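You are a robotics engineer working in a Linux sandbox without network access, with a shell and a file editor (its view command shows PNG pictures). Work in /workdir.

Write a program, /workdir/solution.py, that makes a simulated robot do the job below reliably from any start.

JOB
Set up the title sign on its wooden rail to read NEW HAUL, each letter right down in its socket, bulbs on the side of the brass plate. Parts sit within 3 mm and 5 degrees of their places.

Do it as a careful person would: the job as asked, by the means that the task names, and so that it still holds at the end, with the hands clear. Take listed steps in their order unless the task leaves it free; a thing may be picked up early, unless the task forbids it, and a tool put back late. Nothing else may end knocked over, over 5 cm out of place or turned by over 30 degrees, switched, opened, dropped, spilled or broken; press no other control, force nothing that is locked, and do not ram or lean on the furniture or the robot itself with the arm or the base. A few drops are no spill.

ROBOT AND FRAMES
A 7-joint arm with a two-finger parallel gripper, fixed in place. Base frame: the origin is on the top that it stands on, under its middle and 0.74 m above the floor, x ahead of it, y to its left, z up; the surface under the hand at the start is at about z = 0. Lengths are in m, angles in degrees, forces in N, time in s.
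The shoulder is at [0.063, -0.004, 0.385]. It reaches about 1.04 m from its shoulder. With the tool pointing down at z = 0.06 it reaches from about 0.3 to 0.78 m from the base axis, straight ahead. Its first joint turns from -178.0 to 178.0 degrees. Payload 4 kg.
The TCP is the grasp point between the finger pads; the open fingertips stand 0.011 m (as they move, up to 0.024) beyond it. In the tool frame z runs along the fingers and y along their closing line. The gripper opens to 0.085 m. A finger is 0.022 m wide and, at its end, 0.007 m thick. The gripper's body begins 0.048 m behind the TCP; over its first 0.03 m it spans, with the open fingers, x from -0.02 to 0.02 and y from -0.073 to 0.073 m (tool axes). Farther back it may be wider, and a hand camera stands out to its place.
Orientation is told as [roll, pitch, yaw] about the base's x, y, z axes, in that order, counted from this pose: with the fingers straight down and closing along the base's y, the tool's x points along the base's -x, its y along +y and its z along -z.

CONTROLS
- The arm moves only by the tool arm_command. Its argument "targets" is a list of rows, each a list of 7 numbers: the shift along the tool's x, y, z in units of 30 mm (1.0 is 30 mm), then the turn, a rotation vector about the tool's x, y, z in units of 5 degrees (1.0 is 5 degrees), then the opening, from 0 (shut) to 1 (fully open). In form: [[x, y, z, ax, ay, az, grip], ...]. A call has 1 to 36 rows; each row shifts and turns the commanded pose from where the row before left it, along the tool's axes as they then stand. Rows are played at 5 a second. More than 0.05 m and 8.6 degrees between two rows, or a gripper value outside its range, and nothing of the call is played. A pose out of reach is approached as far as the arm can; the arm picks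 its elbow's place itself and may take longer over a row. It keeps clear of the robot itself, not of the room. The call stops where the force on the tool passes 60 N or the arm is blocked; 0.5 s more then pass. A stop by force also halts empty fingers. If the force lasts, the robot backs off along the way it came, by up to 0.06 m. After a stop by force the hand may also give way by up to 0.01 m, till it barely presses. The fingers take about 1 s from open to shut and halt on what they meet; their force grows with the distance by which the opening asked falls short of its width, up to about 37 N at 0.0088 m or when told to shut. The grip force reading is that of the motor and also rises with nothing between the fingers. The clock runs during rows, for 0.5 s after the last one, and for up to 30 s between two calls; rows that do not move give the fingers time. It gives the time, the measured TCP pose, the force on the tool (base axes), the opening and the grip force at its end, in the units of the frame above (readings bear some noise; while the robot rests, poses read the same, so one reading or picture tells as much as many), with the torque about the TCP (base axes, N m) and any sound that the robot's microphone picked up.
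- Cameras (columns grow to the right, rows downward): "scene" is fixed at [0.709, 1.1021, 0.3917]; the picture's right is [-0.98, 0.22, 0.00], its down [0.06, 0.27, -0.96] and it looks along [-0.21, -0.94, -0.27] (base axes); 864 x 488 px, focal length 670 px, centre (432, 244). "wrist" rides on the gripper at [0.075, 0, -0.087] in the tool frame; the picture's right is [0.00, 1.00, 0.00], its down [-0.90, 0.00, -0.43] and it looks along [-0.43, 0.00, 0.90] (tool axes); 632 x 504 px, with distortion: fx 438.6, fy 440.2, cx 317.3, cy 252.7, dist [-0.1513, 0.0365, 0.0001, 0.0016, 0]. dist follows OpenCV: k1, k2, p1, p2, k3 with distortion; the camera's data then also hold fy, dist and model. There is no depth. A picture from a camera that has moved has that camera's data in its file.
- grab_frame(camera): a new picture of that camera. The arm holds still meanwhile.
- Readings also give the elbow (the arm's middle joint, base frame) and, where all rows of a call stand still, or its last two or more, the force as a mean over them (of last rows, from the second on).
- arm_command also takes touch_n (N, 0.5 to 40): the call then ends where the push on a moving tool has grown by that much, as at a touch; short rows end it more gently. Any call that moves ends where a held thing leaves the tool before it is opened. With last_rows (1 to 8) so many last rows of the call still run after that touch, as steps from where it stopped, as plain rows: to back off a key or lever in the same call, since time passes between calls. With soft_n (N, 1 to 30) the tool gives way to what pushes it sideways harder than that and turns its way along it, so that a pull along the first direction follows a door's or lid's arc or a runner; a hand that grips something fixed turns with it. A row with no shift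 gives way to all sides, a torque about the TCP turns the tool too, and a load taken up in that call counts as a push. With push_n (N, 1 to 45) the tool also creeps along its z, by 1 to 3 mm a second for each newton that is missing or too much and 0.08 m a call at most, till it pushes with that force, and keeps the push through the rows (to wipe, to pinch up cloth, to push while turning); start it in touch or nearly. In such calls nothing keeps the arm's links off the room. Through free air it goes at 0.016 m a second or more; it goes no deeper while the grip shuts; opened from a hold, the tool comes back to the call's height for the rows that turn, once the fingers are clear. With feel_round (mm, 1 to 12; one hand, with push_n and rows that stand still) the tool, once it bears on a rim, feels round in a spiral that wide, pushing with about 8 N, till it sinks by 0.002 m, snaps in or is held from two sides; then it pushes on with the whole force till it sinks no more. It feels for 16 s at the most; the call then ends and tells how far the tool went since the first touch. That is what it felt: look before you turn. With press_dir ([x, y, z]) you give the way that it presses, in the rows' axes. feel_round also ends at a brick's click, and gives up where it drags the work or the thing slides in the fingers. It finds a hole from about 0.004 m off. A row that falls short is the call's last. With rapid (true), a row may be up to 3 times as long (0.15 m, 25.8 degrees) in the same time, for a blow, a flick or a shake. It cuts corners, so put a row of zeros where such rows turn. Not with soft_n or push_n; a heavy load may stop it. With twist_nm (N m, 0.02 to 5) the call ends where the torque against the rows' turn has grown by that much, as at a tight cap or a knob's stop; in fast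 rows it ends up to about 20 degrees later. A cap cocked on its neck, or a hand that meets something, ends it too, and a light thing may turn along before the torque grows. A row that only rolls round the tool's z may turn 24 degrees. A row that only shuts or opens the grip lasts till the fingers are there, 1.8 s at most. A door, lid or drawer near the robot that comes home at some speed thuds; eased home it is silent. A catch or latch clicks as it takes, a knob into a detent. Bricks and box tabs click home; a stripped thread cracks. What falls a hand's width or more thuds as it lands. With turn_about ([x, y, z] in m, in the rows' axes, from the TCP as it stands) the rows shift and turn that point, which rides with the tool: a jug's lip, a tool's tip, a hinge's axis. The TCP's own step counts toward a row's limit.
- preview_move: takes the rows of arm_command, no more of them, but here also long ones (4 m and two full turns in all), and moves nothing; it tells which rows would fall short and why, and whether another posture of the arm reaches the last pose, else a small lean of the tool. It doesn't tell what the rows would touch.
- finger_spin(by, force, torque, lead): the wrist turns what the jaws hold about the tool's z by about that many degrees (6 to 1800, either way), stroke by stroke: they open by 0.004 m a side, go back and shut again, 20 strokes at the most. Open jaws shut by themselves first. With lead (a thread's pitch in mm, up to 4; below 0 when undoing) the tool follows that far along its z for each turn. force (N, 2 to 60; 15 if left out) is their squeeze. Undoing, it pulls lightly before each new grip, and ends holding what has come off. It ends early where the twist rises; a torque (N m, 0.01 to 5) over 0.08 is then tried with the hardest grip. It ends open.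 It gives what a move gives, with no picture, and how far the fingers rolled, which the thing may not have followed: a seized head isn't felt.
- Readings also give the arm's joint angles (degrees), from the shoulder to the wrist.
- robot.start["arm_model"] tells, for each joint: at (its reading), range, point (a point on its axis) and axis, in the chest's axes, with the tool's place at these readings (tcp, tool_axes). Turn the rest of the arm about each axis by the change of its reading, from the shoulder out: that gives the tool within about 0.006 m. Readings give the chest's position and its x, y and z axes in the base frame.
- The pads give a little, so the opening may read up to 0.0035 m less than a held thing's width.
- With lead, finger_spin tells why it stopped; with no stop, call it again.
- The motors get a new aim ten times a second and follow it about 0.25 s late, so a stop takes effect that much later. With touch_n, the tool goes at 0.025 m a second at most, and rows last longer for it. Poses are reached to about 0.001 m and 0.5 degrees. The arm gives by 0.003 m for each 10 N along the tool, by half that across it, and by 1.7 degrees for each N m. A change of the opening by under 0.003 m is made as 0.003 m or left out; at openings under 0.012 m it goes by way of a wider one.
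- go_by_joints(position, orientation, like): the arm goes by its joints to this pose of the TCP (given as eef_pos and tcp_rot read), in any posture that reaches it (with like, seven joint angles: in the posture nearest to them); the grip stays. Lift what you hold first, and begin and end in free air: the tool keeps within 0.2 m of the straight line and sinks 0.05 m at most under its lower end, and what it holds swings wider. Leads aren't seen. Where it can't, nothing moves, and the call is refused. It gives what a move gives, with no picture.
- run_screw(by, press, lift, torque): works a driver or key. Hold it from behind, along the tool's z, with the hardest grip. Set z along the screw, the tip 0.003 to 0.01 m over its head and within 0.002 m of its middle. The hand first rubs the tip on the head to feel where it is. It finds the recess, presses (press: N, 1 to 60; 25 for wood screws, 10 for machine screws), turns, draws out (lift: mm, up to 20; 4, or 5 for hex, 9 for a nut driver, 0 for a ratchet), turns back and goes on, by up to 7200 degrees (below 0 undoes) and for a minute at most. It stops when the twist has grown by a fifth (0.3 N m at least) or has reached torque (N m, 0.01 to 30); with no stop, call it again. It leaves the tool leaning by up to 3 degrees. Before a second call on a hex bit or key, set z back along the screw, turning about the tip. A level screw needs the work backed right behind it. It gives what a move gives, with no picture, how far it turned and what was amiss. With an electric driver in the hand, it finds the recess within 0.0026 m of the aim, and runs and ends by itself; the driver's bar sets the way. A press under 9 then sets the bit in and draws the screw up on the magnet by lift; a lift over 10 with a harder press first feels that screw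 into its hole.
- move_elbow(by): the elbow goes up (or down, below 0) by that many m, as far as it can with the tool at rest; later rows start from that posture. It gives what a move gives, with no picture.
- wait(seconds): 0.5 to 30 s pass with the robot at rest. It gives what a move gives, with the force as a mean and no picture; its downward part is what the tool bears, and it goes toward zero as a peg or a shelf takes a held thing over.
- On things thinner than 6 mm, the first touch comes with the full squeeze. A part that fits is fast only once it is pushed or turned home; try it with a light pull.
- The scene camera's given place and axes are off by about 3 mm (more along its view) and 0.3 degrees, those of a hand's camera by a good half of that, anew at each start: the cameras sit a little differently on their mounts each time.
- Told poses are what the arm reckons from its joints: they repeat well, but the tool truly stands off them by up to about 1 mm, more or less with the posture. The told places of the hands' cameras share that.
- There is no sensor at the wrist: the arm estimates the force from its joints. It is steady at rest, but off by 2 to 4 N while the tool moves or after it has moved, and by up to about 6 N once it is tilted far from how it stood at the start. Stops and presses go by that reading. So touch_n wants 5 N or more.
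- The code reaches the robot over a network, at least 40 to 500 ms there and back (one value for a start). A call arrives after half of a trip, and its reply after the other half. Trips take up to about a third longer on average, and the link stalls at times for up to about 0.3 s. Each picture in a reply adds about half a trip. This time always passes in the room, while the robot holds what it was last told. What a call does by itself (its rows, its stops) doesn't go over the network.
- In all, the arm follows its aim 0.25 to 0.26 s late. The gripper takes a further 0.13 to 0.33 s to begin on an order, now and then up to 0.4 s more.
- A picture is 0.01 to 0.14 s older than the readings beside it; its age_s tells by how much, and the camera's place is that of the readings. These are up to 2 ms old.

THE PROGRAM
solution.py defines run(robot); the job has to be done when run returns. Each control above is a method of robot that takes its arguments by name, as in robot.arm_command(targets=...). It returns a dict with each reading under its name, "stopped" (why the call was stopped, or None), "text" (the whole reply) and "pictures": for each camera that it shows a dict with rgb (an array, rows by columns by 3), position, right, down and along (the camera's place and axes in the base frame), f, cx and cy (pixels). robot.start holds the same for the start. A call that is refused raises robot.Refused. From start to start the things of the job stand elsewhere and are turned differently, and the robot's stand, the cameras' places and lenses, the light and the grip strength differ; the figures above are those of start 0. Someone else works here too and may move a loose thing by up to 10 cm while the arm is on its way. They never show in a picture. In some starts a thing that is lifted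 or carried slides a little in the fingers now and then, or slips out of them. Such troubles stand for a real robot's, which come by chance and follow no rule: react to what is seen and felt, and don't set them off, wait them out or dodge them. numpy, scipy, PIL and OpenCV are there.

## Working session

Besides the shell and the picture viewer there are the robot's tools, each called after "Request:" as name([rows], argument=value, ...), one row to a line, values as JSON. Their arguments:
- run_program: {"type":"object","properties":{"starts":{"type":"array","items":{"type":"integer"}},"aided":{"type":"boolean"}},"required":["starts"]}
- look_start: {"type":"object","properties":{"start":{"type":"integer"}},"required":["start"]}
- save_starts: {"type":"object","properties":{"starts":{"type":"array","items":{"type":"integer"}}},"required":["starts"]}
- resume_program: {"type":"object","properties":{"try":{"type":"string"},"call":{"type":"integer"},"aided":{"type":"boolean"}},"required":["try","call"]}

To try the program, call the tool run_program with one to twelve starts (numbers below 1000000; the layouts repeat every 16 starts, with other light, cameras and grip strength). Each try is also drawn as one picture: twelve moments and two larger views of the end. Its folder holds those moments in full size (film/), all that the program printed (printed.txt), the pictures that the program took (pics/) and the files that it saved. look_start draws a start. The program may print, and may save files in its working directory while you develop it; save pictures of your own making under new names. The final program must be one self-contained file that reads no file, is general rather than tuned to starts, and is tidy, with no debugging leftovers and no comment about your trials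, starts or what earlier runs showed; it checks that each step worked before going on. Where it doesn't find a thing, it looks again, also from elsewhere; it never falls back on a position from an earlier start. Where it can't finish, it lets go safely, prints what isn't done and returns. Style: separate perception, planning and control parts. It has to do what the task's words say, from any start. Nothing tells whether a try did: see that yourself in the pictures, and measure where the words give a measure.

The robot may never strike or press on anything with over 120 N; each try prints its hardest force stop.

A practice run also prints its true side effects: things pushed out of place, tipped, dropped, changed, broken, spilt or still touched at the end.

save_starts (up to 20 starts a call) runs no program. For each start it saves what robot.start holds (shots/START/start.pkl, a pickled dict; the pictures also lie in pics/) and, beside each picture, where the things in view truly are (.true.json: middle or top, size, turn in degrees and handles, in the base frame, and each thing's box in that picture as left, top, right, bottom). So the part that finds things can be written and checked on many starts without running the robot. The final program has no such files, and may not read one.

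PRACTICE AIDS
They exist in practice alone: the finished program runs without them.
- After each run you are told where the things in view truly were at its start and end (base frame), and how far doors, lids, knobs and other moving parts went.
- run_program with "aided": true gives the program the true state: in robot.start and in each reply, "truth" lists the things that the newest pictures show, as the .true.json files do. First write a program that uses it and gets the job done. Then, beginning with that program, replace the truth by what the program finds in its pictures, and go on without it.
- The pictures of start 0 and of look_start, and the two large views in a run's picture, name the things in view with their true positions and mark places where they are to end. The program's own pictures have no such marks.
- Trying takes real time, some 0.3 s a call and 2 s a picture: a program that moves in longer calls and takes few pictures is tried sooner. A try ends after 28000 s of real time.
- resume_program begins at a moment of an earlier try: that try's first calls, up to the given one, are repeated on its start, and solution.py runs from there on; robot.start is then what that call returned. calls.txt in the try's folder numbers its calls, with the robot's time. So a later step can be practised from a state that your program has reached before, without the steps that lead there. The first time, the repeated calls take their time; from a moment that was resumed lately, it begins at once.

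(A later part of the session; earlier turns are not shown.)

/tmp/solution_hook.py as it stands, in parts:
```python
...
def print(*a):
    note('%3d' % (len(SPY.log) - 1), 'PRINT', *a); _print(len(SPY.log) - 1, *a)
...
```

Request:
run_program(starts=[89,90,91,92,93,94,96,97,98,99,100,101], aided=false)

```text
start 89: the program ran to its end; ended at 780 s after 412 calls; force stops 0; side effects: none; picture: runs/038_start89/film.png
truly, at the start (base frame, m): sign rail middle [0.596, 0.182, 0.015], turned -136.0 degrees; red sign letter middle [0.359, 0.182, 0.036], turned 134.0 degrees; orange sign letter middle [0.454, 0.338, 0.036], turned 84.0 degrees; yellow sign letter middle [0.687, 0.14, 0.036], turned 114.0 degrees; green sign letter middle [0.441, -0.059, 0.036], turned 2.0 degrees; teal sign letter middle [0.803, 0.229, 0.036], turned 66.0 degrees; blue sign letter middle [0.618, 0.354, 0.036], turned 171.0 degrees; purple sign letter middle [0.561, 0.334, 0.036], turned -49.0 degrees; light switch rocker middle [0.591, -0.379, 0.403], turned to 7.0 degrees (shut -7.0, open 7.0); microphone body middle [0.378, -0.088, 0.046], turned -135.0 degrees; microphone leaflet middle [0.444, -0.346, 0.133], turned -135.0 degrees; shock mount middle [0.346, 0.035, 0.022], turned -135.0 degrees; grey sign letter middle [0.622, 0.085, 0.036], turned -130.0 degrees; microphone base middle [0.257, -0.158, 0.016], turned -135.0 degrees; microphone stem middle [0.265, -0.004, 0.023], turned -135.0 degrees; pop filter post middle [0.184, -0.269, 0.071], turned -135.0 degrees
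truly, at the end (base frame, m): sign rail middle [0.596, 0.182, 0.015], turned -136.0 degrees; red sign letter middle [0.724, 0.304, 0.054], turned -136.0 degrees; orange sign letter middle [0.685, 0.267, 0.054], turned -137.0 degrees; yellow sign letter middle [0.646, 0.23, 0.054], turned -137.0 degrees; green sign letter middle [0.585, 0.172, 0.054], turned -136.0 degrees; teal sign letter middle [0.546, 0.135, 0.054], turned -136.0 degrees; blue sign letter middle [0.507, 0.097, 0.054], turned -136.0 degrees; purple sign letter middle [0.468, 0.06, 0.054], turned -136.0 degrees; pink sign letter middle [0.449, 0.194, 0.036], turned -120.0 degrees; grey sign letter middle [0.622, 0.085, 0.036], turned -130.0 degrees; shock mount middle [0.346, 0.035, 0.022], turned -135.0 degrees; microphone stem middle [0.265, -0.004, 0.023], turned -135.0 degrees; microphone body middle [0.378, -0.088, 0.046], turned -135.0 degrees; microphone capsule middle [0.194, -0.046, 0.009], turned -135.0 degrees
truly, parts that move: light switch rocker turns from -7 (shut) to 7 (open) degrees: 7 at the start, 7 to 7 on the way, 7 at the end
E: it slipped out of the fingers
U: it slipped out of the fingers
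L: it caught on the socket's rim
L: it caught on the socket's rim
L: it caught on the socket's rim
The sign reads NEW HAUL.

start 90: the program ran to its end; ended at 569 s after 271 calls; force stops 0; side effects: none; picture: runs/038_start90/film.png
truly, at the start (base frame, m): sign rail middle [0.532, 0.151, 0.015], turned -137.0 degrees; red sign letter middle [0.344, 0.098, 0.036], turned -173.0 degrees; orange sign letter middle [0.563, 0.308, 0.036], turned 24.0 degrees; yellow sign letter middle [0.685, 0.122, 0.036], turned -1.0 degrees; green sign letter middle [0.51, -0.026, 0.036], turned -167.0 degrees; teal sign letter middle [0.739, 0.215, 0.036], turned -40.0 degrees; blue sign letter middle [0.426, 0.358, 0.036], turned 9.0 degrees; purple sign letter middle [0.437, 0.242, 0.036], turned 164.0 degrees; grey sign letter middle [0.587, 0.049, 0.036], turned -130.0 degrees; pink sign letter middle [0.414, 0.159, 0.036], turned -120.0 degrees; sign leaflet middle [0.732, -0.056, 0.133], turned -132.0 degrees; shock mount middle [0.311, 0.0, 0.022], turned -135.0 degrees; microphone body middle [0.343, -0.124, 0.046], turned -135.0 degrees; microphone stem middle [0.23, -0.039, 0.023], turned -135.0 degrees
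truly, at the end (base frame, m): sign rail middle [0.531, 0.151, 0.015], turned -137.0 degrees; red sign letter middle [0.661, 0.272, 0.054], turned -137.0 degrees; orange sign letter middle [0.621, 0.235, 0.054], turned -137.0 degrees; yellow sign letter middle [0.582, 0.198, 0.054], turned -137.0 degrees; green sign letter middle [0.52, 0.141, 0.054], turned -137.0 degrees; teal sign letter middle [0.481, 0.104, 0.054], turned -137.0 degrees; blue sign letter middle [0.442, 0.068, 0.054], turned -137.0 degrees; purple sign letter middle [0.402, 0.031, 0.054], turned -137.0 degrees; pink sign letter middle [0.414, 0.159, 0.036], turned -120.0 degrees; shock mount middle [0.311, 0.0, 0.022], turned -135.0 degrees; grey sign letter middle [0.587, 0.049, 0.036], turned -130.0 degrees; microphone stem middle [0.23, -0.039, 0.023], turned -135.0 degrees; microphone body middle [0.343, -0.124, 0.046], turned -135.0 degrees; microphone capsule middle [0.159, -0.081, 0.009], turned -135.0 degrees
The sign reads NEW HAUL.

start 91: the program ran to its end; ended at 666 s after 329 calls; force stops 0; side effects: none; picture: runs/038_start91/film.png
truly, at the start (base frame, m): sign rail middle [0.587, 0.191, 0.015], turned -135.0 degrees; red sign letter middle [0.348, 0.243, 0.036], turned 1.0 degrees; orange sign letter middle [0.532, 0.321, 0.036], turned -147.0 degrees; yellow sign letter middle [0.706, 0.142, 0.036], turned -31.0 degrees; green sign letter middle [0.493, -0.052, 0.036], turned 78.0 degrees; teal sign letter middle [0.761, 0.207, 0.036], turned -89.0 degrees; blue sign letter middle [0.542, 0.458, 0.036], turned -82.0 degrees; purple sign letter middle [0.483, 0.273, 0.036], turned -26.0 degrees; pink sign letter middle [0.449, 0.194, 0.036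], turned -120.0 degrees
truly, at the end (base frame, m): sign rail middle [0.587, 0.19, 0.015], turned -135.0 degrees; red sign letter middle [0.712, 0.315, 0.054], turned -135.0 degrees; orange sign letter middle [0.674, 0.277, 0.054], turned -135.0 degrees; yellow sign letter middle [0.635, 0.238, 0.054], turned -135.0 degrees; green sign letter middle [0.576, 0.179, 0.054], turned -135.0 degrees; teal sign letter middle [0.538, 0.141, 0.054], turned -135.0 degrees; blue sign letter middle [0.5, 0.103, 0.054], turned -135.0 degrees; purple sign letter middle [0.461, 0.065, 0.054], turned -135.0 degrees; pink sign letter middle [0.449, 0.194, 0.036], turned -120.0 degrees; shock mount middle [0.346, 0.035, 0.022], turned -135.0 degrees; grey sign letter middle [0.622, 0.085, 0.036], turned -130.0 degrees; microphone stem middle [0.265, -0.004, 0.023], turned -135.0 degrees; microphone body middle [0.378, -0.088, 0.046], turned -135.0 degrees; microphone capsule middle [0.194, -0.046, 0.009], turned -135.0 degrees; sign leaflet middle [0.777, -0.015, 0.133], turned -135.0 degrees
truly, parts that move: light switch rocker turns from -7 (shut) to 7 (open) degrees: 7 at the start, 7 to 7 on the way, 7 at the end
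N: it slipped out of the fingers
The sign reads NEW HAUL.

start 92: the program ran to its end; ended at 469 s after 252 calls; force stops 0; side effects: none; picture: runs/038_start92/film.png
truly, at the start (base frame, m): sign rail middle [0.551, 0.16, 0.015], turned -134.0 degrees; red sign letter middle [0.292, 0.099, 0.036], turned 16.0 degrees; orange sign letter middle [0.41, 0.316, 0.036], turned -90.0 degrees; yellow sign letter middle [0.678, 0.147, 0.036], turned -173.0 degrees; green sign letter middle [0.508, -0.013, 0.036], turned 16.0 degrees; teal sign letter middle [0.771, 0.256, 0.036], turned 100.0 degrees; blue sign letter middle [0.629, 0.47, 0.036], turned 11.0 degrees; purple sign letter middle [0.469, 0.25, 0.036], turned -13.0 degrees; light switch rocker middle [0.555, -0.414, 0.403], turned to 7.0 degrees (shut -7.0, open 7.0); sign leaflet middle [0.712, -0.038, 0.133], turned -137.0 degrees; microphone body middle [0.343, -0.124, 0.046], turned -135.0 degrees; microphone leaflet middle [0.409, -0.381, 0.133], turned -135.0 degrees; grey sign letter middle [0.587, 0.049, 0.036], turned -130.0 degrees; shock mount middle [0.311, 0.0, 0.022], turned -135.0 degrees
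truly, at the end (base frame, m): sign rail middle [0.551, 0.159, 0.015], turned -134.0 degrees; red sign letter middle [0.674, 0.287, 0.054], turned -134.0 degrees; orange sign letter middle [0.637, 0.247, 0.054], turned -134.0 degrees; yellow sign letter middle [0.599, 0.209, 0.054], turned -134.0 degrees; green sign letter middle [0.54, 0.148, 0.054], turned -135.0 degrees; teal sign letter middle [0.503, 0.11, 0.054], turned -134.0 degrees; blue sign letter middle [0.465, 0.071, 0.054], turned -134.0 degrees; purple sign letter middle [0.428, 0.033, 0.054], turned -134.0 degrees; pink sign letter middle [0.414, 0.159, 0.036], turned -120.0 degrees; shock mount middle [0.311, 0.0, 0.022], turned -135.0 degrees; grey sign letter middle [0.587, 0.049, 0.036], turned -130.0 degrees; microphone stem middle [0.23, -0.039, 0.023], turned -135.0 degrees; microphone body middle [0.343, -0.124, 0.046], turned -135.0 degrees; sign leaflet middle [0.712, -0.038, 0.133], turned -137.0 degrees; microphone capsule middle [0.159, -0.081, 0.009], turned -135.0 degrees
truly, parts that move: light switch rocker turns from -7 (shut) to 7 (open) degrees: 7 at the start, 7 to 7 on the way, 7 at the end
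The sign reads NEW HAUL.

start 93: the program ran to its end; ended at 994 s after 412 calls; force stops 0; side effects: none; picture: runs/038_start93/film.png
truly, at the start (base frame, m): sign rail middle [0.552, 0.148, 0.015], turned -135.0 degrees; red sign letter middle [0.329, 0.262, 0.036], turned -84.0 degrees; orange sign letter middle [0.612, 0.317, 0.036], turned 122.0 degrees; yellow sign letter middle [0.655, 0.126, 0.036], turned -119.0 degrees; green sign letter middle [0.513, -0.013, 0.036], turned 70.0 degrees; teal sign letter middle [0.699, 0.188, 0.036], turned -144.0 degrees; blue sign letter middle [0.578, 0.496, 0.036], turned 158.0 degrees; purple sign letter middle [0.503, 0.334, 0.036], turned -134.0 degrees; sign leaflet middle [0.703, -0.025, 0.133], turned -135.0 degrees; light switch rocker middle [0.555, -0.414, 0.403], turned to 7.0 degrees (shut -7.0, open 7.0); grey sign letter middle [0.587, 0.049, 0.036], turned -130.0 degrees; microphone body middle [0.343, -0.124, 0.046], turned -135.0 degrees; shock mount middle [0.311, 0.0, 0.022], turned -135.0 degrees; pink sign letter middle [0.414, 0.159, 0.036], turned -120.0 degrees; microphone leaflet middle [0.409, -0.381, 0.133], turned -135.0 degrees
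truly, at the end (base frame, m): sign rail middle [0.552, 0.148, 0.015], turned -135.0 degrees; red sign letter middle [0.678, 0.273, 0.054], turned -136.0 degrees; orange sign letter middle [0.639, 0.234, 0.054], turned -135.0 degrees; yellow sign letter middle [0.601, 0.197, 0.054], turned -135.0 degrees; green sign letter middle [0.541, 0.138, 0.054], turned -135.0 degrees; teal sign letter middle [0.502, 0.099, 0.054], turned -135.0 degrees; blue sign letter middle [0.464, 0.062, 0.054], turned -135.0 degrees; purple sign letter middle [0.426, 0.024, 0.054], turned -135.0 degrees; pink sign letter middle [0.414, 0.159, 0.036], turned -120.0 degrees; shock mount middle [0.311, 0.0, 0.022], turned -135.0 degrees; grey sign letter middle [0.587, 0.049, 0.036], turned -130.0 degrees; microphone stem middle [0.23, -0.039, 0.023], turned -135.0 degrees; microphone body middle [0.343, -0.124, 0.046], turned -135.0 degrees; sign leaflet middle [0.703, -0.025, 0.133], turned -135.0 degrees; microphone capsule middle [0.159, -0.081, 0.009], turned -135.0 degrees
truly, parts that move: light switch rocker turns from -7 (shut) to 7 (open) degrees: 7 at the start, 7 to 7 on the way, 7 at the end
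N: it slipped out of the fingers
A: it slipped out of the fingers
The sign reads NEW HAUL.

start 94: the program ran to its end; ended at 919 s after 384 calls; force stops 0; side effects: none; picture: runs/038_start94/film.png
truly, at the start (base frame, m): sign rail middle [0.513, 0.143, 0.015], turned -137.0 degrees; red sign letter middle [0.29, 0.155, 0.036], turned -30.0 degrees; orange sign letter middle [0.428, 0.291, 0.036], turned -48.0 degrees; yellow sign letter middle [0.615, 0.097, 0.036], turned 63.0 degrees; green sign letter middle [0.454, -0.063, 0.036], turned 48.0 degrees; teal sign letter middle [0.662, 0.171, 0.036], turned -123.0 degrees; blue sign letter middle [0.464, 0.387, 0.036], turned 158.0 degrees; purple sign letter middle [0.466, 0.229, 0.036], turned -122.0 degrees; pink sign letter middle [0.378, 0.124, 0.036], turned -120.0 degrees; grey sign letter middle [0.552, 0.014, 0.036], turned -130.0 degrees
truly, at the end (base frame, m): sign rail middle [0.513, 0.142, 0.015], turned -137.0 degrees; red sign letter middle [0.643, 0.262, 0.054], turned -137.0 degrees; orange sign letter middle [0.604, 0.226, 0.054], turned -137.0 degrees; yellow sign letter middle [0.564, 0.189, 0.054], turned -137.0 degrees; green sign letter middle [0.502, 0.132, 0.054], turned -138.0 degrees; teal sign letter middle [0.462, 0.095, 0.054], turned -138.0 degrees; blue sign letter middle [0.423, 0.059, 0.054], turned -137.0 degrees; purple sign letter middle [0.383, 0.022, 0.054], turned -138.0 degrees; pink sign letter middle [0.38, 0.124, 0.036], turned -118.0 degrees; grey sign letter middle [0.552, 0.014, 0.036], turned -130.0 degrees; shock mount middle [0.276, -0.035, 0.022], turned -135.0 degrees; microphone stem middle [0.194, -0.074, 0.023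], turned -135.0 degrees; microphone body middle [0.308, -0.159, 0.046], turned -135.0 degrees; sign leaflet middle [0.692, -0.062, 0.133], turned -142.0 degrees
W: it slipped out of the fingers
U: it slipped out of the fingers
The sign reads NEW HAUL.

start 96: the program ran to its end; ended at 413 s after 230 calls; force stops 0; side effects: none; picture: runs/038_start96/film.png
truly, at the start (base frame, m): sign rail middle [0.644, 0.265, 0.015], turned -138.0 degrees; red sign letter middle [0.364, 0.189, 0.036], turned 31.0 degrees; orange sign letter middle [0.563, 0.314, 0.036], turned -138.0 degrees; yellow sign letter middle [0.712, 0.215, 0.036], turned -107.0 degrees; green sign letter middle [0.557, 0.036, 0.036], turned -41.0 degrees; teal sign letter middle [0.777, 0.273, 0.036], turned 34.0 degrees; blue sign letter middle [0.541, 0.424, 0.036], turned -29.0 degrees; purple sign letter middle [0.506, 0.351, 0.036], turned 114.0 degrees; microphone leaflet middle [0.48, -0.31, 0.133], turned -135.0 degrees; light switch rocker middle [0.626, -0.343, 0.403], turned to 7.0 degrees (shut -7.0, open 7.0); microphone body middle [0.414, -0.053, 0.046], turned -135.0 degrees; microphone base middle [0.292, -0.123, 0.016], turned -135.0 degrees; shock mount middle [0.382, 0.071, 0.022], turned -135.0 degrees; pop filter post middle [0.219, -0.233, 0.071], turned -135.0 degrees; microphone stem middle [0.301, 0.032, 0.023], turned -135.0 degrees; grey sign letter middle [0.658, 0.12, 0.036], turned -130.0 degrees
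truly, at the end (base frame, m): sign rail middle [0.643, 0.265, 0.015], turned -137.0 degrees; red sign letter middle [0.773, 0.385, 0.054], turned -137.0 degrees; orange sign letter middle [0.734, 0.348, 0.054], turned -137.0 degrees; yellow sign letter middle [0.693, 0.312, 0.054], turned -137.0 degrees; green sign letter middle [0.632, 0.254, 0.054], turned -138.0 degrees; teal sign letter middle [0.592, 0.218, 0.054], turned -137.0 degrees; blue sign letter middle [0.553, 0.182, 0.054], turned -138.0 degrees; purple sign letter middle [0.512, 0.146, 0.054], turned -137.0 degrees; pink sign letter middle [0.484, 0.23, 0.036], turned -120.0 degrees; grey sign letter middle [0.658, 0.12, 0.036], turned -130.0 degrees; shock mount middle [0.382, 0.071, 0.022], turned -135.0 degrees; microphone stem middle [0.301, 0.032, 0.023], turned -135.0 degrees; microphone body middle [0.414, -0.053, 0.046], turned -135.0 degrees; sign leaflet middle [0.838, 0.073, 0.133], turned -130.0 degrees
truly, parts that move: light switch rocker turns from -7 (shut) to 7 (open) degrees: 7 at the start, 7 to 7 on the way, 7 at the end
The sign reads NEW HAUL.

start 97: the program ran to its end; ended at 874 s after 376 calls; force stops 0; side effects: none; picture: runs/038_start97/film.png
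truly, at the start (base frame, m): sign rail middle [0.555, 0.151, 0.015], turned -135.0 degrees; red sign letter middle [0.313, 0.197, 0.036], turned 31.0 degrees; orange sign letter middle [0.395, 0.283, 0.036], turned 8.0 degrees; yellow sign letter middle [0.661, 0.096, 0.036], turned 107.0 degrees; green sign letter middle [0.518, -0.004, 0.036], turned -168.0 degrees; teal sign letter middle [0.779, 0.318, 0.036], turned 97.0 degrees; blue sign letter middle [0.655, 0.409, 0.036], turned 20.0 degrees; purple sign letter middle [0.534, 0.288, 0.036], turned -176.0 degrees; pink sign letter middle [0.414, 0.159, 0.036], turned -120.0 degrees; grey sign letter middle [0.587, 0.049, 0.036], turned -130.0 degrees; sign leaflet middle [0.796, 0.006, 0.133], turned -134.0 degrees; shock mount middle [0.311, 0.0, 0.022], turned -135.0 degrees
truly, at the end (base frame, m): sign rail middle [0.555, 0.151, 0.015], turned -135.0 degrees; red sign letter middle [0.681, 0.276, 0.054], turned -135.0 degrees; orange sign letter middle [0.643, 0.237, 0.054], turned -135.0 degrees; yellow sign letter middle [0.604, 0.2, 0.054], turned -135.0 degrees; green sign letter middle [0.544, 0.14, 0.054], turned -135.0 degrees; teal sign letter middle [0.506, 0.102, 0.054], turned -135.0 degrees; blue sign letter middle [0.468, 0.064, 0.054], turned -135.0 degrees; purple sign letter middle [0.429, 0.026, 0.054], turned -136.0 degrees; pink sign letter middle [0.414, 0.159, 0.036], turned -120.0 degrees; shock mount middle [0.311, 0.0, 0.022], turned -135.0 degrees; grey sign letter middle [0.587, 0.049, 0.036], turned -130.0 degrees; microphone stem middle [0.23, -0.039, 0.023], turned -135.0 degrees; microphone body middle [0.343, -0.124, 0.046], turned -135.0 degrees; microphone capsule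 middle [0.159, -0.081, 0.009], turned -135.0 degrees
A: it slipped out of the fingers
The sign reads NEW HAUL.

start 98: the program ran to its end; ended at 407 s after 238 calls; force stops 0; side effects: none; picture: runs/038_start98/film.png
truly, at the start (base frame, m): sign rail middle [0.528, 0.097, 0.015], turned -136.0 degrees; red sign letter middle [0.288, 0.011, 0.036], turned 23.0 degrees; orange sign letter middle [0.442, 0.253, 0.036], turned -92.0 degrees; yellow sign letter middle [0.582, 0.004, 0.036], turned 157.0 degrees; green sign letter middle [0.445, -0.14, 0.036], turned -125.0 degrees; teal sign letter middle [0.694, 0.146, 0.036], turned -152.0 degrees; blue sign letter middle [0.519, 0.315, 0.036], turned -75.0 degrees; purple sign letter middle [0.345, 0.178, 0.036], turned -73.0 degrees; grey sign letter middle [0.516, -0.021, 0.036], turned -130.0 degrees; pink sign letter middle [0.343, 0.088, 0.036], turned -120.0 degrees; sign leaflet middle [0.678, -0.112, 0.133], turned -135.0 degrees
truly, at the end (base frame, m): sign rail middle [0.527, 0.096, 0.015], turned -136.0 degrees; red sign letter middle [0.654, 0.22, 0.054], turned -136.0 degrees; orange sign letter middle [0.615, 0.182, 0.054], turned -136.0 degrees; yellow sign letter middle [0.577, 0.144, 0.054], turned -136.0 degrees; green sign letter middle [0.516, 0.086, 0.054], turned -135.0 degrees; teal sign letter middle [0.478, 0.049, 0.054], turned -136.0 degrees; blue sign letter middle [0.439, 0.01, 0.054], turned -135.0 degrees; purple sign letter middle [0.4, -0.027, 0.054], turned -136.0 degrees; pink sign letter middle [0.343, 0.088, 0.036], turned -120.0 degrees; grey sign letter middle [0.516, -0.021, 0.036], turned -130.0 degrees; shock mount middle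 [0.24, -0.071, 0.022], turned -135.0 degrees; microphone stem middle [0.159, -0.11, 0.023], turned -135.0 degrees; microphone body middle [0.272, -0.195, 0.046], turned -135.0 degrees; sign leaflet middle [0.678, -0.112, 0.133], turned -135.0 degrees
The sign reads NEW HAUL.

start 99: the program ran to its end; ended at 478 s after 240 calls; force stops 0; side effects: none; picture: runs/038_start99/film.png
truly, at the start (base frame, m): sign rail middle [0.493, 0.129, 0.015], turned -136.0 degrees; red sign letter middle [0.276, 0.124, 0.036], turned 24.0 degrees; orange sign letter middle [0.416, 0.256, 0.036], turned 6.0 degrees; yellow sign letter middle [0.536, 0.064, 0.036], turned -132.0 degrees; green sign letter middle [0.404, -0.109, 0.036], turned 19.0 degrees; teal sign letter middle [0.648, 0.085, 0.036], turned 12.0 degrees; blue sign letter middle [0.512, 0.358, 0.036], turned -71.0 degrees; purple sign letter middle [0.481, 0.233, 0.036], turned -161.0 degrees; grey sign letter middle [0.516, -0.021, 0.036], turned -130.0 degrees; pink sign letter middle [0.343, 0.088, 0.036], turned -120.0 degrees; sign leaflet middle [0.683, -0.088, 0.133], turned -133.0 degrees
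truly, at the end (base frame, m): sign rail middle [0.493, 0.127, 0.015], turned -136.0 degrees; red sign letter middle [0.62, 0.251, 0.054], turned -136.0 degrees; orange sign letter middle [0.582, 0.212, 0.054], turned -136.0 degrees; yellow sign letter middle [0.543, 0.176, 0.054], turned -136.0 degrees; green sign letter middle [0.483, 0.117, 0.054], turned -136.0 degrees; teal sign letter middle [0.444, 0.08, 0.054], turned -136.0 degrees; blue sign letter middle [0.405, 0.042, 0.054], turned -136.0 degrees; purple sign letter middle [0.366, 0.005, 0.054], turned -136.0 degrees; pink sign letter middle [0.343, 0.088, 0.036], turned -120.0 degrees; grey sign letter middle [0.516, -0.021, 0.036], turned -130.0 degrees; shock mount middle [0.24, -0.071, 0.022], turned -135.0 degrees; microphone stem middle [0.159, -0.11, 0.023], turned -135.0 degrees; microphone body middle [0.272, -0.195, 0.046], turned -135.0 degrees
The sign reads NEW HAUL.

start 100: the program ran to its end; ended at 557 s after 292 calls; force stops 0; side effects: none; picture: runs/038_start100/film.png
truly, at the start (base frame, m): sign rail middle [0.516, 0.12, 0.015], turned -135.0 degrees; red sign letter middle [0.283, 0.219, 0.036], turned 70.0 degrees; orange sign letter middle [0.42, 0.248, 0.036], turned 150.0 degrees; yellow sign letter middle [0.603, 0.086, 0.036], turned 109.0 degrees; green sign letter middle [0.493, -0.035, 0.036], turned -147.0 degrees; teal sign letter middle [0.672, 0.135, 0.036], turned 168.0 degrees; blue sign letter middle [0.544, 0.275, 0.036], turned -134.0 degrees; purple sign letter middle [0.476, 0.201, 0.036], turned 143.0 degrees; pink sign letter middle [0.378, 0.124, 0.036], turned -120.0 degrees; grey sign letter middle [0.552, 0.014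, 0.036], turned -130.0 degrees
truly, at the end (base frame, m): sign rail middle [0.516, 0.12, 0.015], turned -135.0 degrees; red sign letter middle [0.641, 0.246, 0.054], turned -135.0 degrees; orange sign letter middle [0.603, 0.207, 0.054], turned -135.0 degrees; yellow sign letter middle [0.564, 0.17, 0.054], turned -135.0 degrees; green sign letter middle [0.505, 0.11, 0.054], turned -135.0 degrees; teal sign letter middle [0.467, 0.072, 0.054], turned -135.0 degrees; blue sign letter middle [0.429, 0.033, 0.054], turned -135.0 degrees; purple sign letter middle [0.391, -0.005, 0.054], turned -135.0 degrees; pink sign letter middle [0.378, 0.124, 0.036], turned -120.0 degrees; shock mount middle [0.276, -0.035, 0.022], turned -135.0 degrees; grey sign letter middle [0.552, 0.014, 0.036], turned -130.0 degrees; microphone stem middle [0.194, -0.074, 0.023], turned -135.0 degrees; microphone body middle [0.308, -0.159, 0.046], turned -135.0 degrees; microphone capsule middle [0.124, -0.117, 0.009], turned -135.0 degrees
The sign reads NEW HAUL.

start 101: the program ran to its end; ended at 497 s after 239 calls; force stops 0; side effects: none; picture: runs/038_start101/film.png
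truly, at the start (base frame, m): sign rail middle [0.543, 0.148, 0.015], turned -138.0 degrees; red sign letter middle [0.29, 0.202, 0.036], turned -95.0 degrees; orange sign letter middle [0.469, 0.237, 0.036], turned -20.0 degrees; yellow sign letter middle [0.683, 0.151, 0.036], turned 73.0 degrees; green sign letter middle [0.532, -0.039, 0.036], turned -130.0 degrees; teal sign letter middle [0.762, 0.231, 0.036], turned 53.0 degrees; blue sign letter middle [0.585, 0.417, 0.036], turned -75.0 degrees; purple sign letter middle [0.461, 0.348, 0.036], turned 144.0 degrees; pink sign letter middle [0.414, 0.159, 0.036], turned -120.0 degrees; shock mount middle [0.311, 0.0, 0.022], turned -135.0 degrees; grey sign letter middle [0.587, 0.049, 0.036], turned -130.0 degrees; microphone stem middle [0.23, -0.039, 0.023], turned -135.0 degrees; microphone body middle [0.343, -0.124, 0.046], turned -135.0 degrees; microphone capsule middle [0.159, -0.081, 0.009], turned -135.0 degrees
truly, at the end (base frame, m): sign rail middle [0.542, 0.148, 0.015], turned -138.0 degrees; red sign letter middle [0.674, 0.266, 0.054], turned -138.0 degrees; orange sign letter middle [0.634, 0.23, 0.054], turned -138.0 degrees; yellow sign letter middle [0.594, 0.194, 0.054], turned -138.0 degrees; green sign letter middle [0.532, 0.137, 0.054], turned -138.0 degrees; teal sign letter middle [0.491, 0.101, 0.054], turned -138.0 degrees; blue sign letter middle [0.451, 0.065, 0.054], turned -138.0 degrees; purple sign letter middle [0.411, 0.029, 0.054], turned -138.0 degrees; pink sign letter middle [0.414, 0.159, 0.036], turned -120.0 degrees; shock mount middle [0.311, 0.0, 0.022], turned -135.0 degrees; grey sign letter middle [0.587, 0.049, 0.036], turned -130.0 degrees; microphone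 stem middle [0.23, -0.039, 0.023], turned -135.0 degrees; microphone body middle [0.343, -0.124, 0.046], turned -135.0 degrees; microphone capsule middle [0.159, -0.081, 0.009], turned -135.0 degrees
The sign reads NEW HAUL.
```

```bash
cd /workdir && ls runs/038_start89 | head; cat > dev/measure038.py <<'EOF'
import numpy as np
# rail (x, y, yaw), then N E W H A U L (x, y, z, yaw): true end poses as told by run_program
D = {
89: ((.596,.182,-136), [(.724,.304,.054,-136),(.685,.267,.054,-137),(.646,.23,.054,-137),(.585,.172,.054,-136),(.546,.135,.054,-136),(.507,.097,.054,-136),(.468,.06,.054,-136)]),
90: ((.531,.151,-137), [(.661,.272,.054,-137),(.621,.235,.054,-137),(.582,.198,.054,-137),(.52,.141,.054,-137),(.481,.104,.054,-137),(.442,.068,.054,-137),(.402,.031,.054,-137)]),
91: ((.587,.19,-135), [(.712,.315,.054,-135),(.674,.277,.054,-135),(.635,.238,.054,-135),(.576,.179,.054,-135),(.538,.141,.054,-135),(.5,.103,.054,-135),(.461,.065,.054,-135)]),
92: ((.551,.159,-134), [(.674,.287,.054,-134),(.637,.247,.054,-134),(.599,.209,.054,-134),(.54,.148,.054,-135),(.503,.11,.054,-134),(.465,.071,.054,-134),(.428,.033,.054,-134)]),
93: ((.552,.148,-135), [(.678,.273,.054,-136),(.639,.234,.054,-135),(.601,.197,.054,-135),(.541,.138,.054,-135),(.502,.099,.054,-135),(.464,.062,.054,-135),(.426,.024,.054,-135)]),
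94: ((.513,.142,-137), [(.643,.262,.054,-137),(.604,.226,.054,-137),(.564,.189,.054,-137),(.502,.132,.054,-138),(.462,.095,.054,-138),(.423,.059,.054,-137),(.383,.022,.054,-138)]),
96: ((.643,.265,-137), [(.773,.385,.054,-137),(.734,.348,.054,-137),(.693,.312,.054,-137),(.632,.254,.054,-138),(.592,.218,.054,-137),(.553,.182,.054,-138),(.512,.146,.054,-137)]),
97: ((.555,.151,-135), [(.681,.276,.054,-135),(.643,.237,.054,-135),(.604,.2,.054,-135),(.544,.14,.054,-135),(.506,.102,.054,-135),(.468,.064,.054,-135),(.429,.026,.054,-136)]),
98: ((.527,.096,-136), [(.654,.22,.054,-136),(.615,.182,.054,-136),(.577,.144,.054,-136),(.516,.086,.054,-135),(.478,.049,.054,-136),(.439,.01,.054,-135),(.4,-.027,.054,-136)]),
99: ((.493,.127,-136), [(.62,.251,.054,-136),(.582,.212,.054,-136),(.543,.176,.054,-136),(.483,.117,.054,-136),(.444,.08,.054,-136),(.405,.042,.054,-136),(.366,.005,.054,-136)]),
100: ((.516,.12,-135), [(.641,.246,.054,-135),(.603,.207,.054,-135),(.564,.17,.054,-135),(.505,.11,.054,-135),(.467,.072,.054,-135),(.429,.033,.054,-135),(.391,-.005,.054,-135)]),
101: ((.542,.148,-138), [(.674,.266,.054,-138),(.634,.23,.054,-138),(.594,.194,.054,-138),(.532,.137,.054,-138),(.491,.101,.054,-138),(.451,.065,.054,-138),(.411,.029,.054,-138)]),
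}
S = np.array([-177,-123,-69,15,69,123,177])/1000
for k,(r,L) in D.items():
    L=np.array(L); a=np.radians(r[2])
    want=np.c_[r[0]+S*np.cos(a), r[1]+S*np.sin(a), np.full(7,.054)]
    print(k,'worst offset %.1f mm, worst turn %.0f deg'%(1000*np.linalg.norm(L[:,:3]-want,axis=1).max(), np.abs(L[:,3]-r[2]).max()))
EOF
python dev/measure038.py; cat runs/038_start89/printed.txt
```

```text
calls.txt
film
film.png
pics
printed.txt
solution.py
89 worst offset 1.2 mm, worst turn 1 deg
90 worst offset 1.3 mm, worst turn 0 deg
91 worst offset 1.1 mm, worst turn 0 deg
92 worst offset 1.3 mm, worst turn 1 deg
93 worst offset 1.4 mm, worst turn 1 deg
94 worst offset 1.0 mm, worst turn 1 deg
96 worst offset 2.3 mm, worst turn 1 deg
97 worst offset 1.4 mm, worst turn 1 deg
98 worst offset 1.1 mm, worst turn 1 deg
99 worst offset 1.1 mm, worst turn 0 deg
100 worst offset 1.4 mm, worst turn 0 deg
101 worst offset 1.5 mm, worst turn 0 deg
E: it slipped out of the fingers
U: it slipped out of the fingers
L: it caught on the socket's rim
L: it caught on the socket's rim
L: it caught on the socket's rim
The sign reads NEW HAUL.
```

View /workdir/runs/038_start89/film.png

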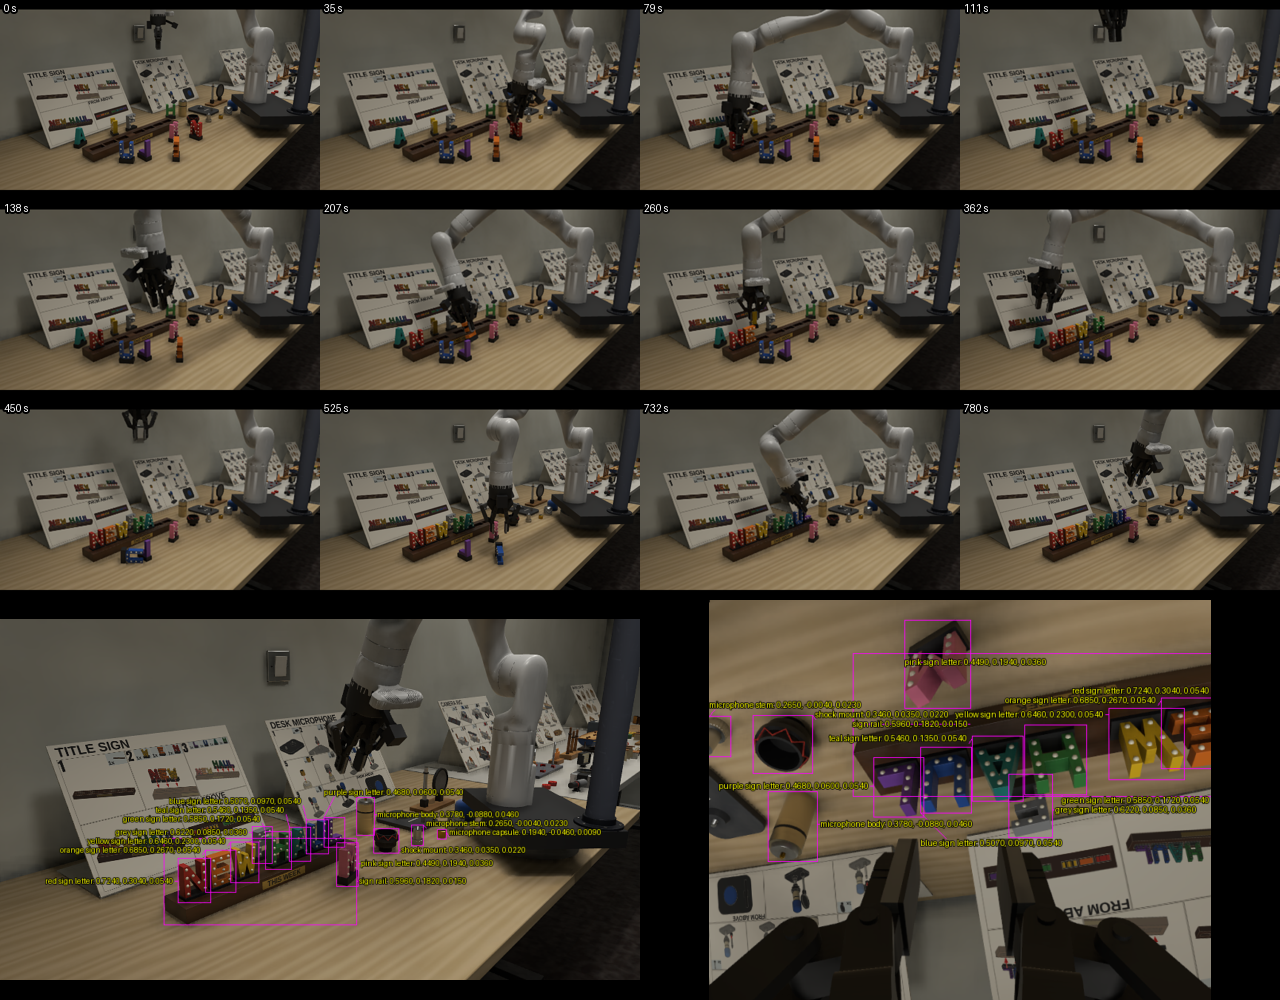

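```bash
cd /workdir && cmp solution.py runs/038_start89/solution.py && echo same; sed -n 1540,2039p solution.py
```

```text
same
    """A step didn't go as planned, so what is known of the table may no longer hold."""


class DeadEnd(Trouble):
    """Every way of doing a step has been tried."""


def tool_pose(reading):
    pose = shift(*reading["eef_pos"])
    pose[:3, :3] = Rotation.from_euler("xyz", reading["tcp_rot"], degrees=True).as_matrix() @ np.diag([-1.0, 1.0, -1.0])
    return pose


def in_steps(start, poses, pace):
    """The poses, with more between them so that no step exceeds the pace (m and degrees a row)."""
    steps = []
    for pose in poses:
        whole = offset(start, pose)
        count = max(1, int(np.ceil(max(np.divide(apart(start, pose), pace)))))
        steps += [nudge(start, whole * (number + 1) / count) for number in range(count)]
        start = pose
    return steps


class Arm:
    """The robot's controls in terms of tool poses. A move that fails raises Trouble.

    Rows count from the commanded pose, which isn't told; aim is the running estimate of it.
    """

    def __init__(self, robot):
        self.robot, self.reading = robot, robot.start
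        self.aim, self.grip, self.held_width = self.tool, min(1.0, self.opening / Hand.FULL_OPENING), None
        self.first_view = View(robot.start["pictures"]["wrist"], self.tool, self.opening)
        self.camera_error = np.zeros(3)

    @property
    def tool(self):
        return tool_pose(self.reading)

    @property
    def opening(self):
        return self.reading["gripper_width"]

    @property
    def wrist_angle(self):
        return self.reading["joint angles"][-1]

    @property
    def holding(self):
        return self.held_width is not None

    def _call(self, control, **arguments):
        try:
            self.reading = control(**arguments)
        except self.robot.Refused as refusal:
            raise Trouble(f"a move was refused ({refusal})") from None
        if self.reading["stopped"]:
            self.aim = self.tool
        if self.holding and self.opening < self.held_width - 6 * MM:
            self.release()
            raise Trouble("it slipped out of the fingers")

    def _shift_elbow(self, height):
        self._call(self.robot.move_elbow, by=float(height))
        self.aim = self.tool

    def follow(self, poses, pace, touch=None):
        """Moves through the poses. With touch (N), a push that large ends the move; tells whether one did."""
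        poses = in_steps(self.aim, poses, pace)
        options = {"touch_n": touch} if touch else {}
        for first in range(0, len(poses), 32):
            steps = [self.aim] + in_steps(self.aim, poses[first:first + 32], BRISK)[:36]
            rows = [[*map(float, offset(a, b) / ROW_UNITS), self.grip] for a, b in zip(steps, steps[1:])]
            self._call(self.robot.arm_command, targets=rows, **options)
            stopped = self.reading["stopped"]
            if stopped and "robot's body" in stopped:
                self._shift_elbow(-15 * MM)
                raise Trouble("the elbow had to make room")
            if stopped and touch:
                return True
            if stopped:
                raise Trouble(stopped)
            if not self.is_at(steps[-1], 25 * MM, 8):
                self.aim = self.tool
                raise Trouble("the arm fell short of a pose")
            self.aim = nudge(steps[-1], offset(steps[-1], self.tool) / 2)
        return False

    def is_at(self, pose, distance, angle):
        return max(np.divide(apart(self.tool, pose), (distance, angle))) <= 1

    def move(self, pose, pace=STEADY):
        """Moves straight to a pose through free air, and makes up for what the arm falls short by."""
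        for _ in range(3):
            self.follow([pose], pace)
            if np.linalg.norm(self.reading["wrist_force"]) > 14:
                raise Trouble("the hand met something")
            if self.is_at(pose, 1.5 * MM, 0.8):
                return

    def creep(self, pose):
        """Moves straight to a pose near other things, ready to stop at the lightest touch."""
        if self.follow([pose], SLOW, touch=9):
            raise Trouble("the hand met something")

    def rise(self, height, pace=STEADY):
        self.follow([within_reach(shift(z=height) @ self.tool)], pace)

    def travel(self, route, goal):
        """Goes along a route and down to the goal. A hand that is low first goes straight up to the route."""
        pace = STEADY if self.holding else BRISK
        if self.tool[2, 3] > 0.24:
            route = route[1:]
        elif route[0][2, 3] > self.tool[2, 3] + 5 * MM:
            self.follow(route[:1], pace)
        sag = (arm_shape(self.tool)[1] + SHOULDER - self.reading["elbow"])[2]
        if sag > 0.06:
            self._shift_elbow(sag)
        self.follow(route, pace)
        if not self.is_at(goal, 1.5 * MM, 0.8):
            self.move(goal, pace)

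    def open(self, width):
        self.grip, self.held_width = float(min(1.0, width / Hand.FULL_OPENING)), None
        self._wait_for_fingers()

    def release(self):
        self.open(release_opening(self.held_width))

    def shut(self, width):
        """Shuts the jaws on a thing of the given width."""
        before, self.grip = self.opening, 0.0
        self._wait_for_fingers()
        if abs(self.opening - width + MM) > 4 * MM:
            found = self.opening
            self.open(before)
            raise Trouble(f"the jaws shut to {found / MM:.0f} mm, not to {width / MM:.0f} mm")
        self.held_width = width

    def _wait_for_fingers(self):
        self._call(self.robot.arm_command, targets=[[0, 0, 0, 0, 0, 0, self.grip]] * 3)

    def look(self):
        self._call(self.robot.wait, seconds=0.5)
        picture = self.robot.grab_frame(camera="wrist")["pictures"]["wrist"]
        return View(picture, self.tool, self.opening, self.camera_error, self.first_view)

    def look_from_afar(self):
        return View(self.robot.grab_frame(camera="scene")["pictures"]["scene"])


# ======================================================================================
# The job
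# ======================================================================================

@dataclass
class Load:
    """The letter in the fingers; hold is the tool's pose in the letter's frame, origin its pose as it took it."""
    letter: Letter
    hold: np.ndarray
    origin: np.ndarray
    seating: bool
    measured: bool = False
    seen: bool = False
    entries: int = 0


class Job:
    ROUNDS, TRIES, DEAD_ENDS, ENTRIES, DRAGS = 5, 12, 2, 4, 5

    def __init__(self, robot):
        self.arm = Arm(robot)
        self.overview = [View(robot.start["pictures"]["scene"]), self.arm.first_view]
        self.bench = Bench(Clutter(self.arm.tool[:3, 3]))
        self.stale, self.inspected, self.unsure, self._load = True, False, set(), None
        self.shunned, self.alarms, self.drags, self.lays = [], [], Counter(), Counter()

    @property
    def load(self):
        return self._load if self.arm.holding else None

    # ---- moving and looking ----

    def shape(self):
        """Points on the hand and on what it holds, in the tool frame."""
        points = hand_shape(round(self.arm.opening, 3))
        return np.r_[points, carry(inverse(self.load.hold), self.load.letter.surface)] if self.load else points

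    def go(self, goal):
        goal = within_reach(goal)
        route = plan_route(self.bench, self.arm.tool, self.arm.wrist_angle, goal, self.shape(), self.arm.holding)
        self.arm.travel(route, goal)

    def look(self):
        """Takes a picture, measures in it what the fingers hold, and learns from it where the table is bare."""
        view, load = self.arm.look(), self.load
        if load:
            sighting = find_held(load.letter, view, view.tool @ inverse(load.hold), load.measured, self.bench.parts())
            load.seen = sighting.good
            if load.seen:
                load.hold, load.measured = inverse(sighting.pose) @ view.tool, True
            view.hide(carry(view.tool @ inverse(load.hold), load.letter.pieces))
        self.bench.clutter.carve(view)
        return view

    def look_from(self, poses):
        views = []
        for pose in poses:
            self.go(pose)
            views.append(self.look())
        return views

    def look_round(self, point, bearings=(125, 0, -125)):
        bearings = heading(point - SHOULDER) + np.array(bearings) * np.copysign(1, self.arm.wrist_angle)
        return self.look_from(close_poses(self.bench, point, bearings, self.shape()))

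    # ---- finding the rail and the letters ----

    def likely_centres(self):
        """Points to survey the table round, the likeliest first."""
        poses = list(self.bench.poses.values())
        if not poses:
            poses = [pose for pose in [find_rail(self.overview, self.arm.tool[:3, 3])] if pose is not None]
        if not poses:
            sightings = (find_standing(letter, self.overview[:1]) for letter in WORD)
            poses = [sighting.pose for sighting in sightings if sighting]
        if poses:
            yield np.median([pose[:3, 3] for pose in poses], axis=0)
        for azimuth in heading(self.arm.tool[:3, 3]) + np.array([0, -40, 40, -80, 80]):
            yield carry(turn(z=np.clip(azimuth, -110, 110)), (0.45, 0, 0))

    def survey(self):
        """Finds the rail, the letters and the clutter anew. The first survey also calibrates the hand's camera."""
        seated = list(filter(self.bench.is_seated, WORD))
        for centre in self.likely_centres():
            views = self.look_from(survey_poses(centre, self.arm.wrist_angle))
            standing = {letter: find_standing(letter, views) for letter in WORD if letter not in seated}
            screens = [(letter, sighting.pose) for letter, sighting in standing.items() if sighting]
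            screens += [(letter, self.bench.poses[letter]) for letter in seated]
            rail = find_rail(views, centre, screens, self.bench.poses.get(RAIL))
            if rail is not None:
                break
        else:
            raise DeadEnd("the rail is not to be seen")
        if RAIL not in self.bench.poses:
            self.arm.camera_error = camera_error(rail, views, screens)
            for view in views:
                view.correct(self.arm.camera_error)
        self.overview, self.bench, self.stale = views, Bench(Clutter(rail[:3, 3])), False
        for view in views:
            self.bench.clutter.carve(view)
        self.bench.note(RAIL, levelled(rail))
        for letter in seated:
            self.bench.note(letter, self.bench.seat(letter))
        for letter, sighting in standing.items():
            if sighting and RAIL.hull[0].distance(carry(inverse(rail), sighting.pose[:3, 3])) > 5 * MM:
                self.record(letter, sighting, rail)

    def record(self, letter, sighting, rail):
        """Notes where a letter is, and whether its front was told from its back beyond doubt."""
        seated = is_down(rail @ letter.seat, sighting.pose)
        self.bench.note(letter, self.bench.seat(letter) if seated else grounded(letter, sighting.pose))
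        (self.unsure.discard if sighting.lead > PLAIN_LEAD else self.unsure.add)(letter)

    def search(self, letter):
        """Looks closely for a letter: where it was seen, wherever its colour shows, and all round the rail."""
        rail = self.bench.poses[RAIL]
        points = [carry(self.bench.poses[letter], letter.MIDDLE)] if letter in self.bench.poses else []
        spots = colour_spots(letter, self.overview + [self.arm.look_from_afar()], [0.015, 0.045])
        points += [spot for spot in spots if np.linalg.norm(spot - rail[:3, 3]) < 0.55][:3]
        points += [carry(rail, (x, y, 0.02)) for y in (-0.2, 0.15) for x in (-0.3, 0, 0.3)]
        for point in points:
            views, screens = self.look_round(point), self.bench.parts(letter)
            sighting = find_anyhow(letter, self.bench.seat(letter), views, screens) if len(views) > 1 else None
            if sighting:
                rail, _ = refit_rail(rail, views, self.bench.parts(RAIL), 2)
                self.record(letter, sighting, rail)
                self.unsure.discard(letter)
                return
        raise DeadEnd("it is not to be seen")

    def inspect(self):
        """Looks at the sign from the front. A letter that isn't plainly right is marked for a closer look."""
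        rail = self.bench.poses[RAIL]
        front = heading(-rail[:3, 1])
        views = []
        for x, aside in ((-0.11, 15), (0, 0), (0.11, -15)):
            point = carry(rail, (x, 0, 0.05))
            views += self.look_from(close_poses(self.bench, point, [front + aside], self.shape(), 50))
        rail, support = refit_rail(rail, views, self.bench.parts(RAIL), 6)
        if support < 0.5:
            raise Trouble("the rail is no longer where it was")
        self.bench.note_rail(rail)
        for letter in filter(self.bench.is_seated, WORD):
            sighting = find_at_socket(letter, rail @ letter.seat, views, self.bench.parts(letter))
            if not (sighting and sighting.lead > PLAIN_LEAD and is_down(rail @ letter.seat, sighting.pose)):
                self.unsure.add(letter)
        self.inspected = True

    def check_surroundings(self, view, point):
        """Raises Trouble if something new shows near a point, unless two surveys have left it unexplained."""
        alarms = sum(np.linalg.norm(point - other) < 0.03 for other in self.alarms)
        if alarms < 2 and self.bench.clutter.strangers(view, self.bench.parts(), point, 0.13):
            self.alarms.append(point)
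            raise Trouble("something nearby has moved")

    # ---- handling a letter ----

    def take(self, letter):
        """Picks a letter up; one that has fallen into a tight place is first drawn out of it."""
        transfer, pose = plan_transfer(self.bench, letter, self.shunned, self.lays[letter]), self.bench.poses[letter]
        self.inspected = False
        tight = transfer.grasp is None or is_tight(self.bench, letter, transfer.grasp)
        stuck = tight and not is_upright(pose)
        drag = plan_drag(self.bench, letter) if stuck and self.drags[letter] < self.DRAGS else None
        if drag:
            self.drag(letter, *drag)
        elif transfer.grasp:
            self.pick(letter, transfer.grasp, transfer.seating)
        else:
            raise Trouble("the hand has no room to take it")

    def close_in(self, letter, approach, opening):
        """Brings the hand near a pose given in a letter's frame, looking twice on the way. Gives that pose."""
        self.go(self.bench.poses[letter] @ approach @ shift(z=-RUN_UP))
        self.arm.open(opening)
        for back in (0.05, 0.045):
            view = self.look()
            sighting = track_letter(letter, self.bench.poses[letter], view, self.bench.parts(letter))
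            if not sighting.good:
                raise Trouble("it is not where it was")
            self.bench.note(letter, grounded(letter, sighting.pose))
            self.check_surroundings(view, sighting.pose[:3, 3])
            self.arm.creep(within_reach(self.bench.poses[letter] @ approach @ shift(z=-back)))
        return self.bench.poses[letter] @ approach

    def drag(self, letter, press, move):
        self.drags[letter] += 1
        target = self.close_in(letter, press, 0)
        self.arm.creep(shift(z=10 * MM) @ target)
        if not self.arm.follow([shift(z=-12 * MM) @ target], GENTLE, touch=6):
            raise Trouble("the fingertips found no hold on it")
        pressed = shift(z=-2.5 * MM) @ self.arm.tool
        self.unsure.add(letter)
        self.arm.follow([pressed, shift(*move) @ pressed], SLOW)
        self.bench.note(letter, shift(*move) @ self.bench.poses[letter])
        self.arm.rise(0.06, SLOW)

    def pick(self, letter, grasp, seating):
        self.shunned.append(self.bench.poses[letter] @ grasp.approach)
        self.arm.creep(self.close_in(letter, grasp.approach, grasp.opening))
        self.arm.shut(grasp.width)
        hold = inverse(self.bench.poses.pop(letter)) @ self.arm.tool @ inverse(grasp.approach) @ grasp.hold
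        self._load = Load(letter, hold, self.arm.tool, seating)
        self.arm.rise(0.04, SLOW)
        self.look()
        self.shunned.pop()

    def put(self):
        """Takes the held letter to its socket, or else sets it down on the open table."""
        load, arm = self.load, self.arm
        plan = plan_put(self.bench, load.letter, arm.tool, load.hold, arm.held_width, load.seating and not self.stale)
        if plan is None:
            self.put_back()
            raise Trouble("there was no room to set it down elsewhere")
        goal, seating = plan
        if seating:
            self.insert()
        else:
            self.park(goal)

    def park(self, goal):
        load, planned = self.load, self.load.hold
        self.go(shift(z=0.035) @ goal @ planned)
        if self.bench.clutter.strangers(self.look(), self.bench.parts(), goal[:3, 3], 0.08):
            self.bench.clutter.block(goal[:3, 3], 0.06)
            return
        if apart(planned, load.hold)[1] > 10:
            return
        self.arm.move(shift(z=0.02) @ goal @ load.hold, SLOW)
        self.arm.follow([shift(z=-6 * MM) @ goal @ load.hold], GENTLE, touch=6)
        if not is_upright(goal):
            self.unsure.add(load.letter)
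            self.lays[load.letter] += 1
        self.let_go(goal)

    def put_back(self):
        load = self.load
        self.shunned.append(load.origin)
        self.go(shift(z=0.04) @ load.origin)
        self.arm.follow([load.origin], GENTLE, touch=6)
        self.let_go(self.arm.tool @ inverse(load.hold))

    def let_go(self, pose):
        self.bench.note(self.load.letter, pose)
        self.arm.release()
        self.arm.rise(0.06, SLOW)

    def aim(self):
        """Measures the rail and the held letter in one picture. Gives the seat as that picture has it."""
        view = self.look()
        rail, support = refit_rail(self.bench.poses[RAIL], [view], self.bench.parts(RAIL), 6)
        if support < 0.5:
            raise Trouble("the rail is no longer where it was")
        self.bench.note_rail(rail)
        return rail @ self.load.letter.seat

    def insert(self):
        """One attempt at the socket. The letter stays in the fingers unless it went in."""
        load, planned, arm = self.load, self.load.hold, self.arm
        entry = plan_entry(self.bench, load.letter, planned, load.entries)
        self.go(plan_standoff(self.bench, self.bench.seat(load.letter) @ entry.low @ planned, self.shape()))
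        for _ in range(2):
            seat = self.aim()
            load.seating = load.seen
            if not load.seen or apart(planned, load.hold)[1] > 10:
                return
            arm.creep(seat @ entry.low @ load.hold)
        load.entries += 1
        if not arm.follow([seat @ entry.inside @ load.hold], GENTLE, touch=9):
            arm.follow([seat @ pose @ load.hold for pose in (*entry.righting, entry.centred)], GENTLE)
            arm.follow([seat @ shift(z=-5 * MM) @ load.hold], GENTLE, touch=10)
            self.look()
        if is_down(seat, arm.tool @ inverse(load.hold)):
            self.let_go(self.bench.seat(load.letter))
            return
        print(f"{load.letter.name}: it caught on the socket's rim")
        load.measured = False
        arm.rise(0.03, SLOW)
        if load.entries == self.ENTRIES:
            raise DeadEnd("it won't go into its socket")

    # ---- the whole sign ----

    def is_set(self, letter):
        return self.bench.is_seated(letter) and letter not in self.unsure

    def set_letter(self, letter):
        """Works on a letter till it is set. After any trouble the hand is emptied and the table surveyed anew."""
        troubled, dead_ends = False, 0
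        for _ in range(self.TRIES):
            try:
                if not self.load:
                    if self.stale:
                        self.survey()
                    if troubled or letter in self.unsure or letter not in self.bench.poses:
                        self.search(letter)
                        troubled = False
                    if not self.is_set(letter):
                        self.take(letter)
                if self.load:
                    self.put()
            except Trouble as trouble:
                print(f"{letter.name}: {trouble}")
                self.stale = troubled = True
                dead_ends += isinstance(trouble, DeadEnd)
            if (self.is_set(letter) and not troubled) or dead_ends == self.DEAD_ENDS:
                return

    def missing(self):
        return [letter.name for letter in WORD if not self.is_set(letter)]

    def report(self):
        if self.missing():
            return "Not done: " + " ".join(self.missing())
        return "The sign reads NEW HAUL." if self.inspected else "Not done: the last check of the sign"

    def set_up_sign(self):
        for _ in range(self.ROUNDS):
            for letter in WORD:
                self.set_letter(letter)
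            if RAIL not in self.bench.poses or (self.inspected and not self.missing()):
                return
            try:
                self.inspect()
            except Trouble as trouble:
                print(trouble)
                self.stale = True

    def withdraw(self):
        """Sets down what is still held, on the open table if that can be done, and takes the hand clear."""
        with suppress(Trouble):
            if self.load:
                self.load.seating = False
                self.put()
        with suppress(Trouble):
            if self.load:
                self.arm.follow([shift(z=-self.arm.tool[2, 3]) @ self.arm.tool], SLOW, touch=6)
                self.arm.release()
            self.arm.rise(max(0.02, 0.25 - self.arm.tool[2, 3]))


def run(robot):
    job = Job(robot)
    try:
        job.set_up_sign()
    finally:
        job.withdraw()
        print(job.report())
```

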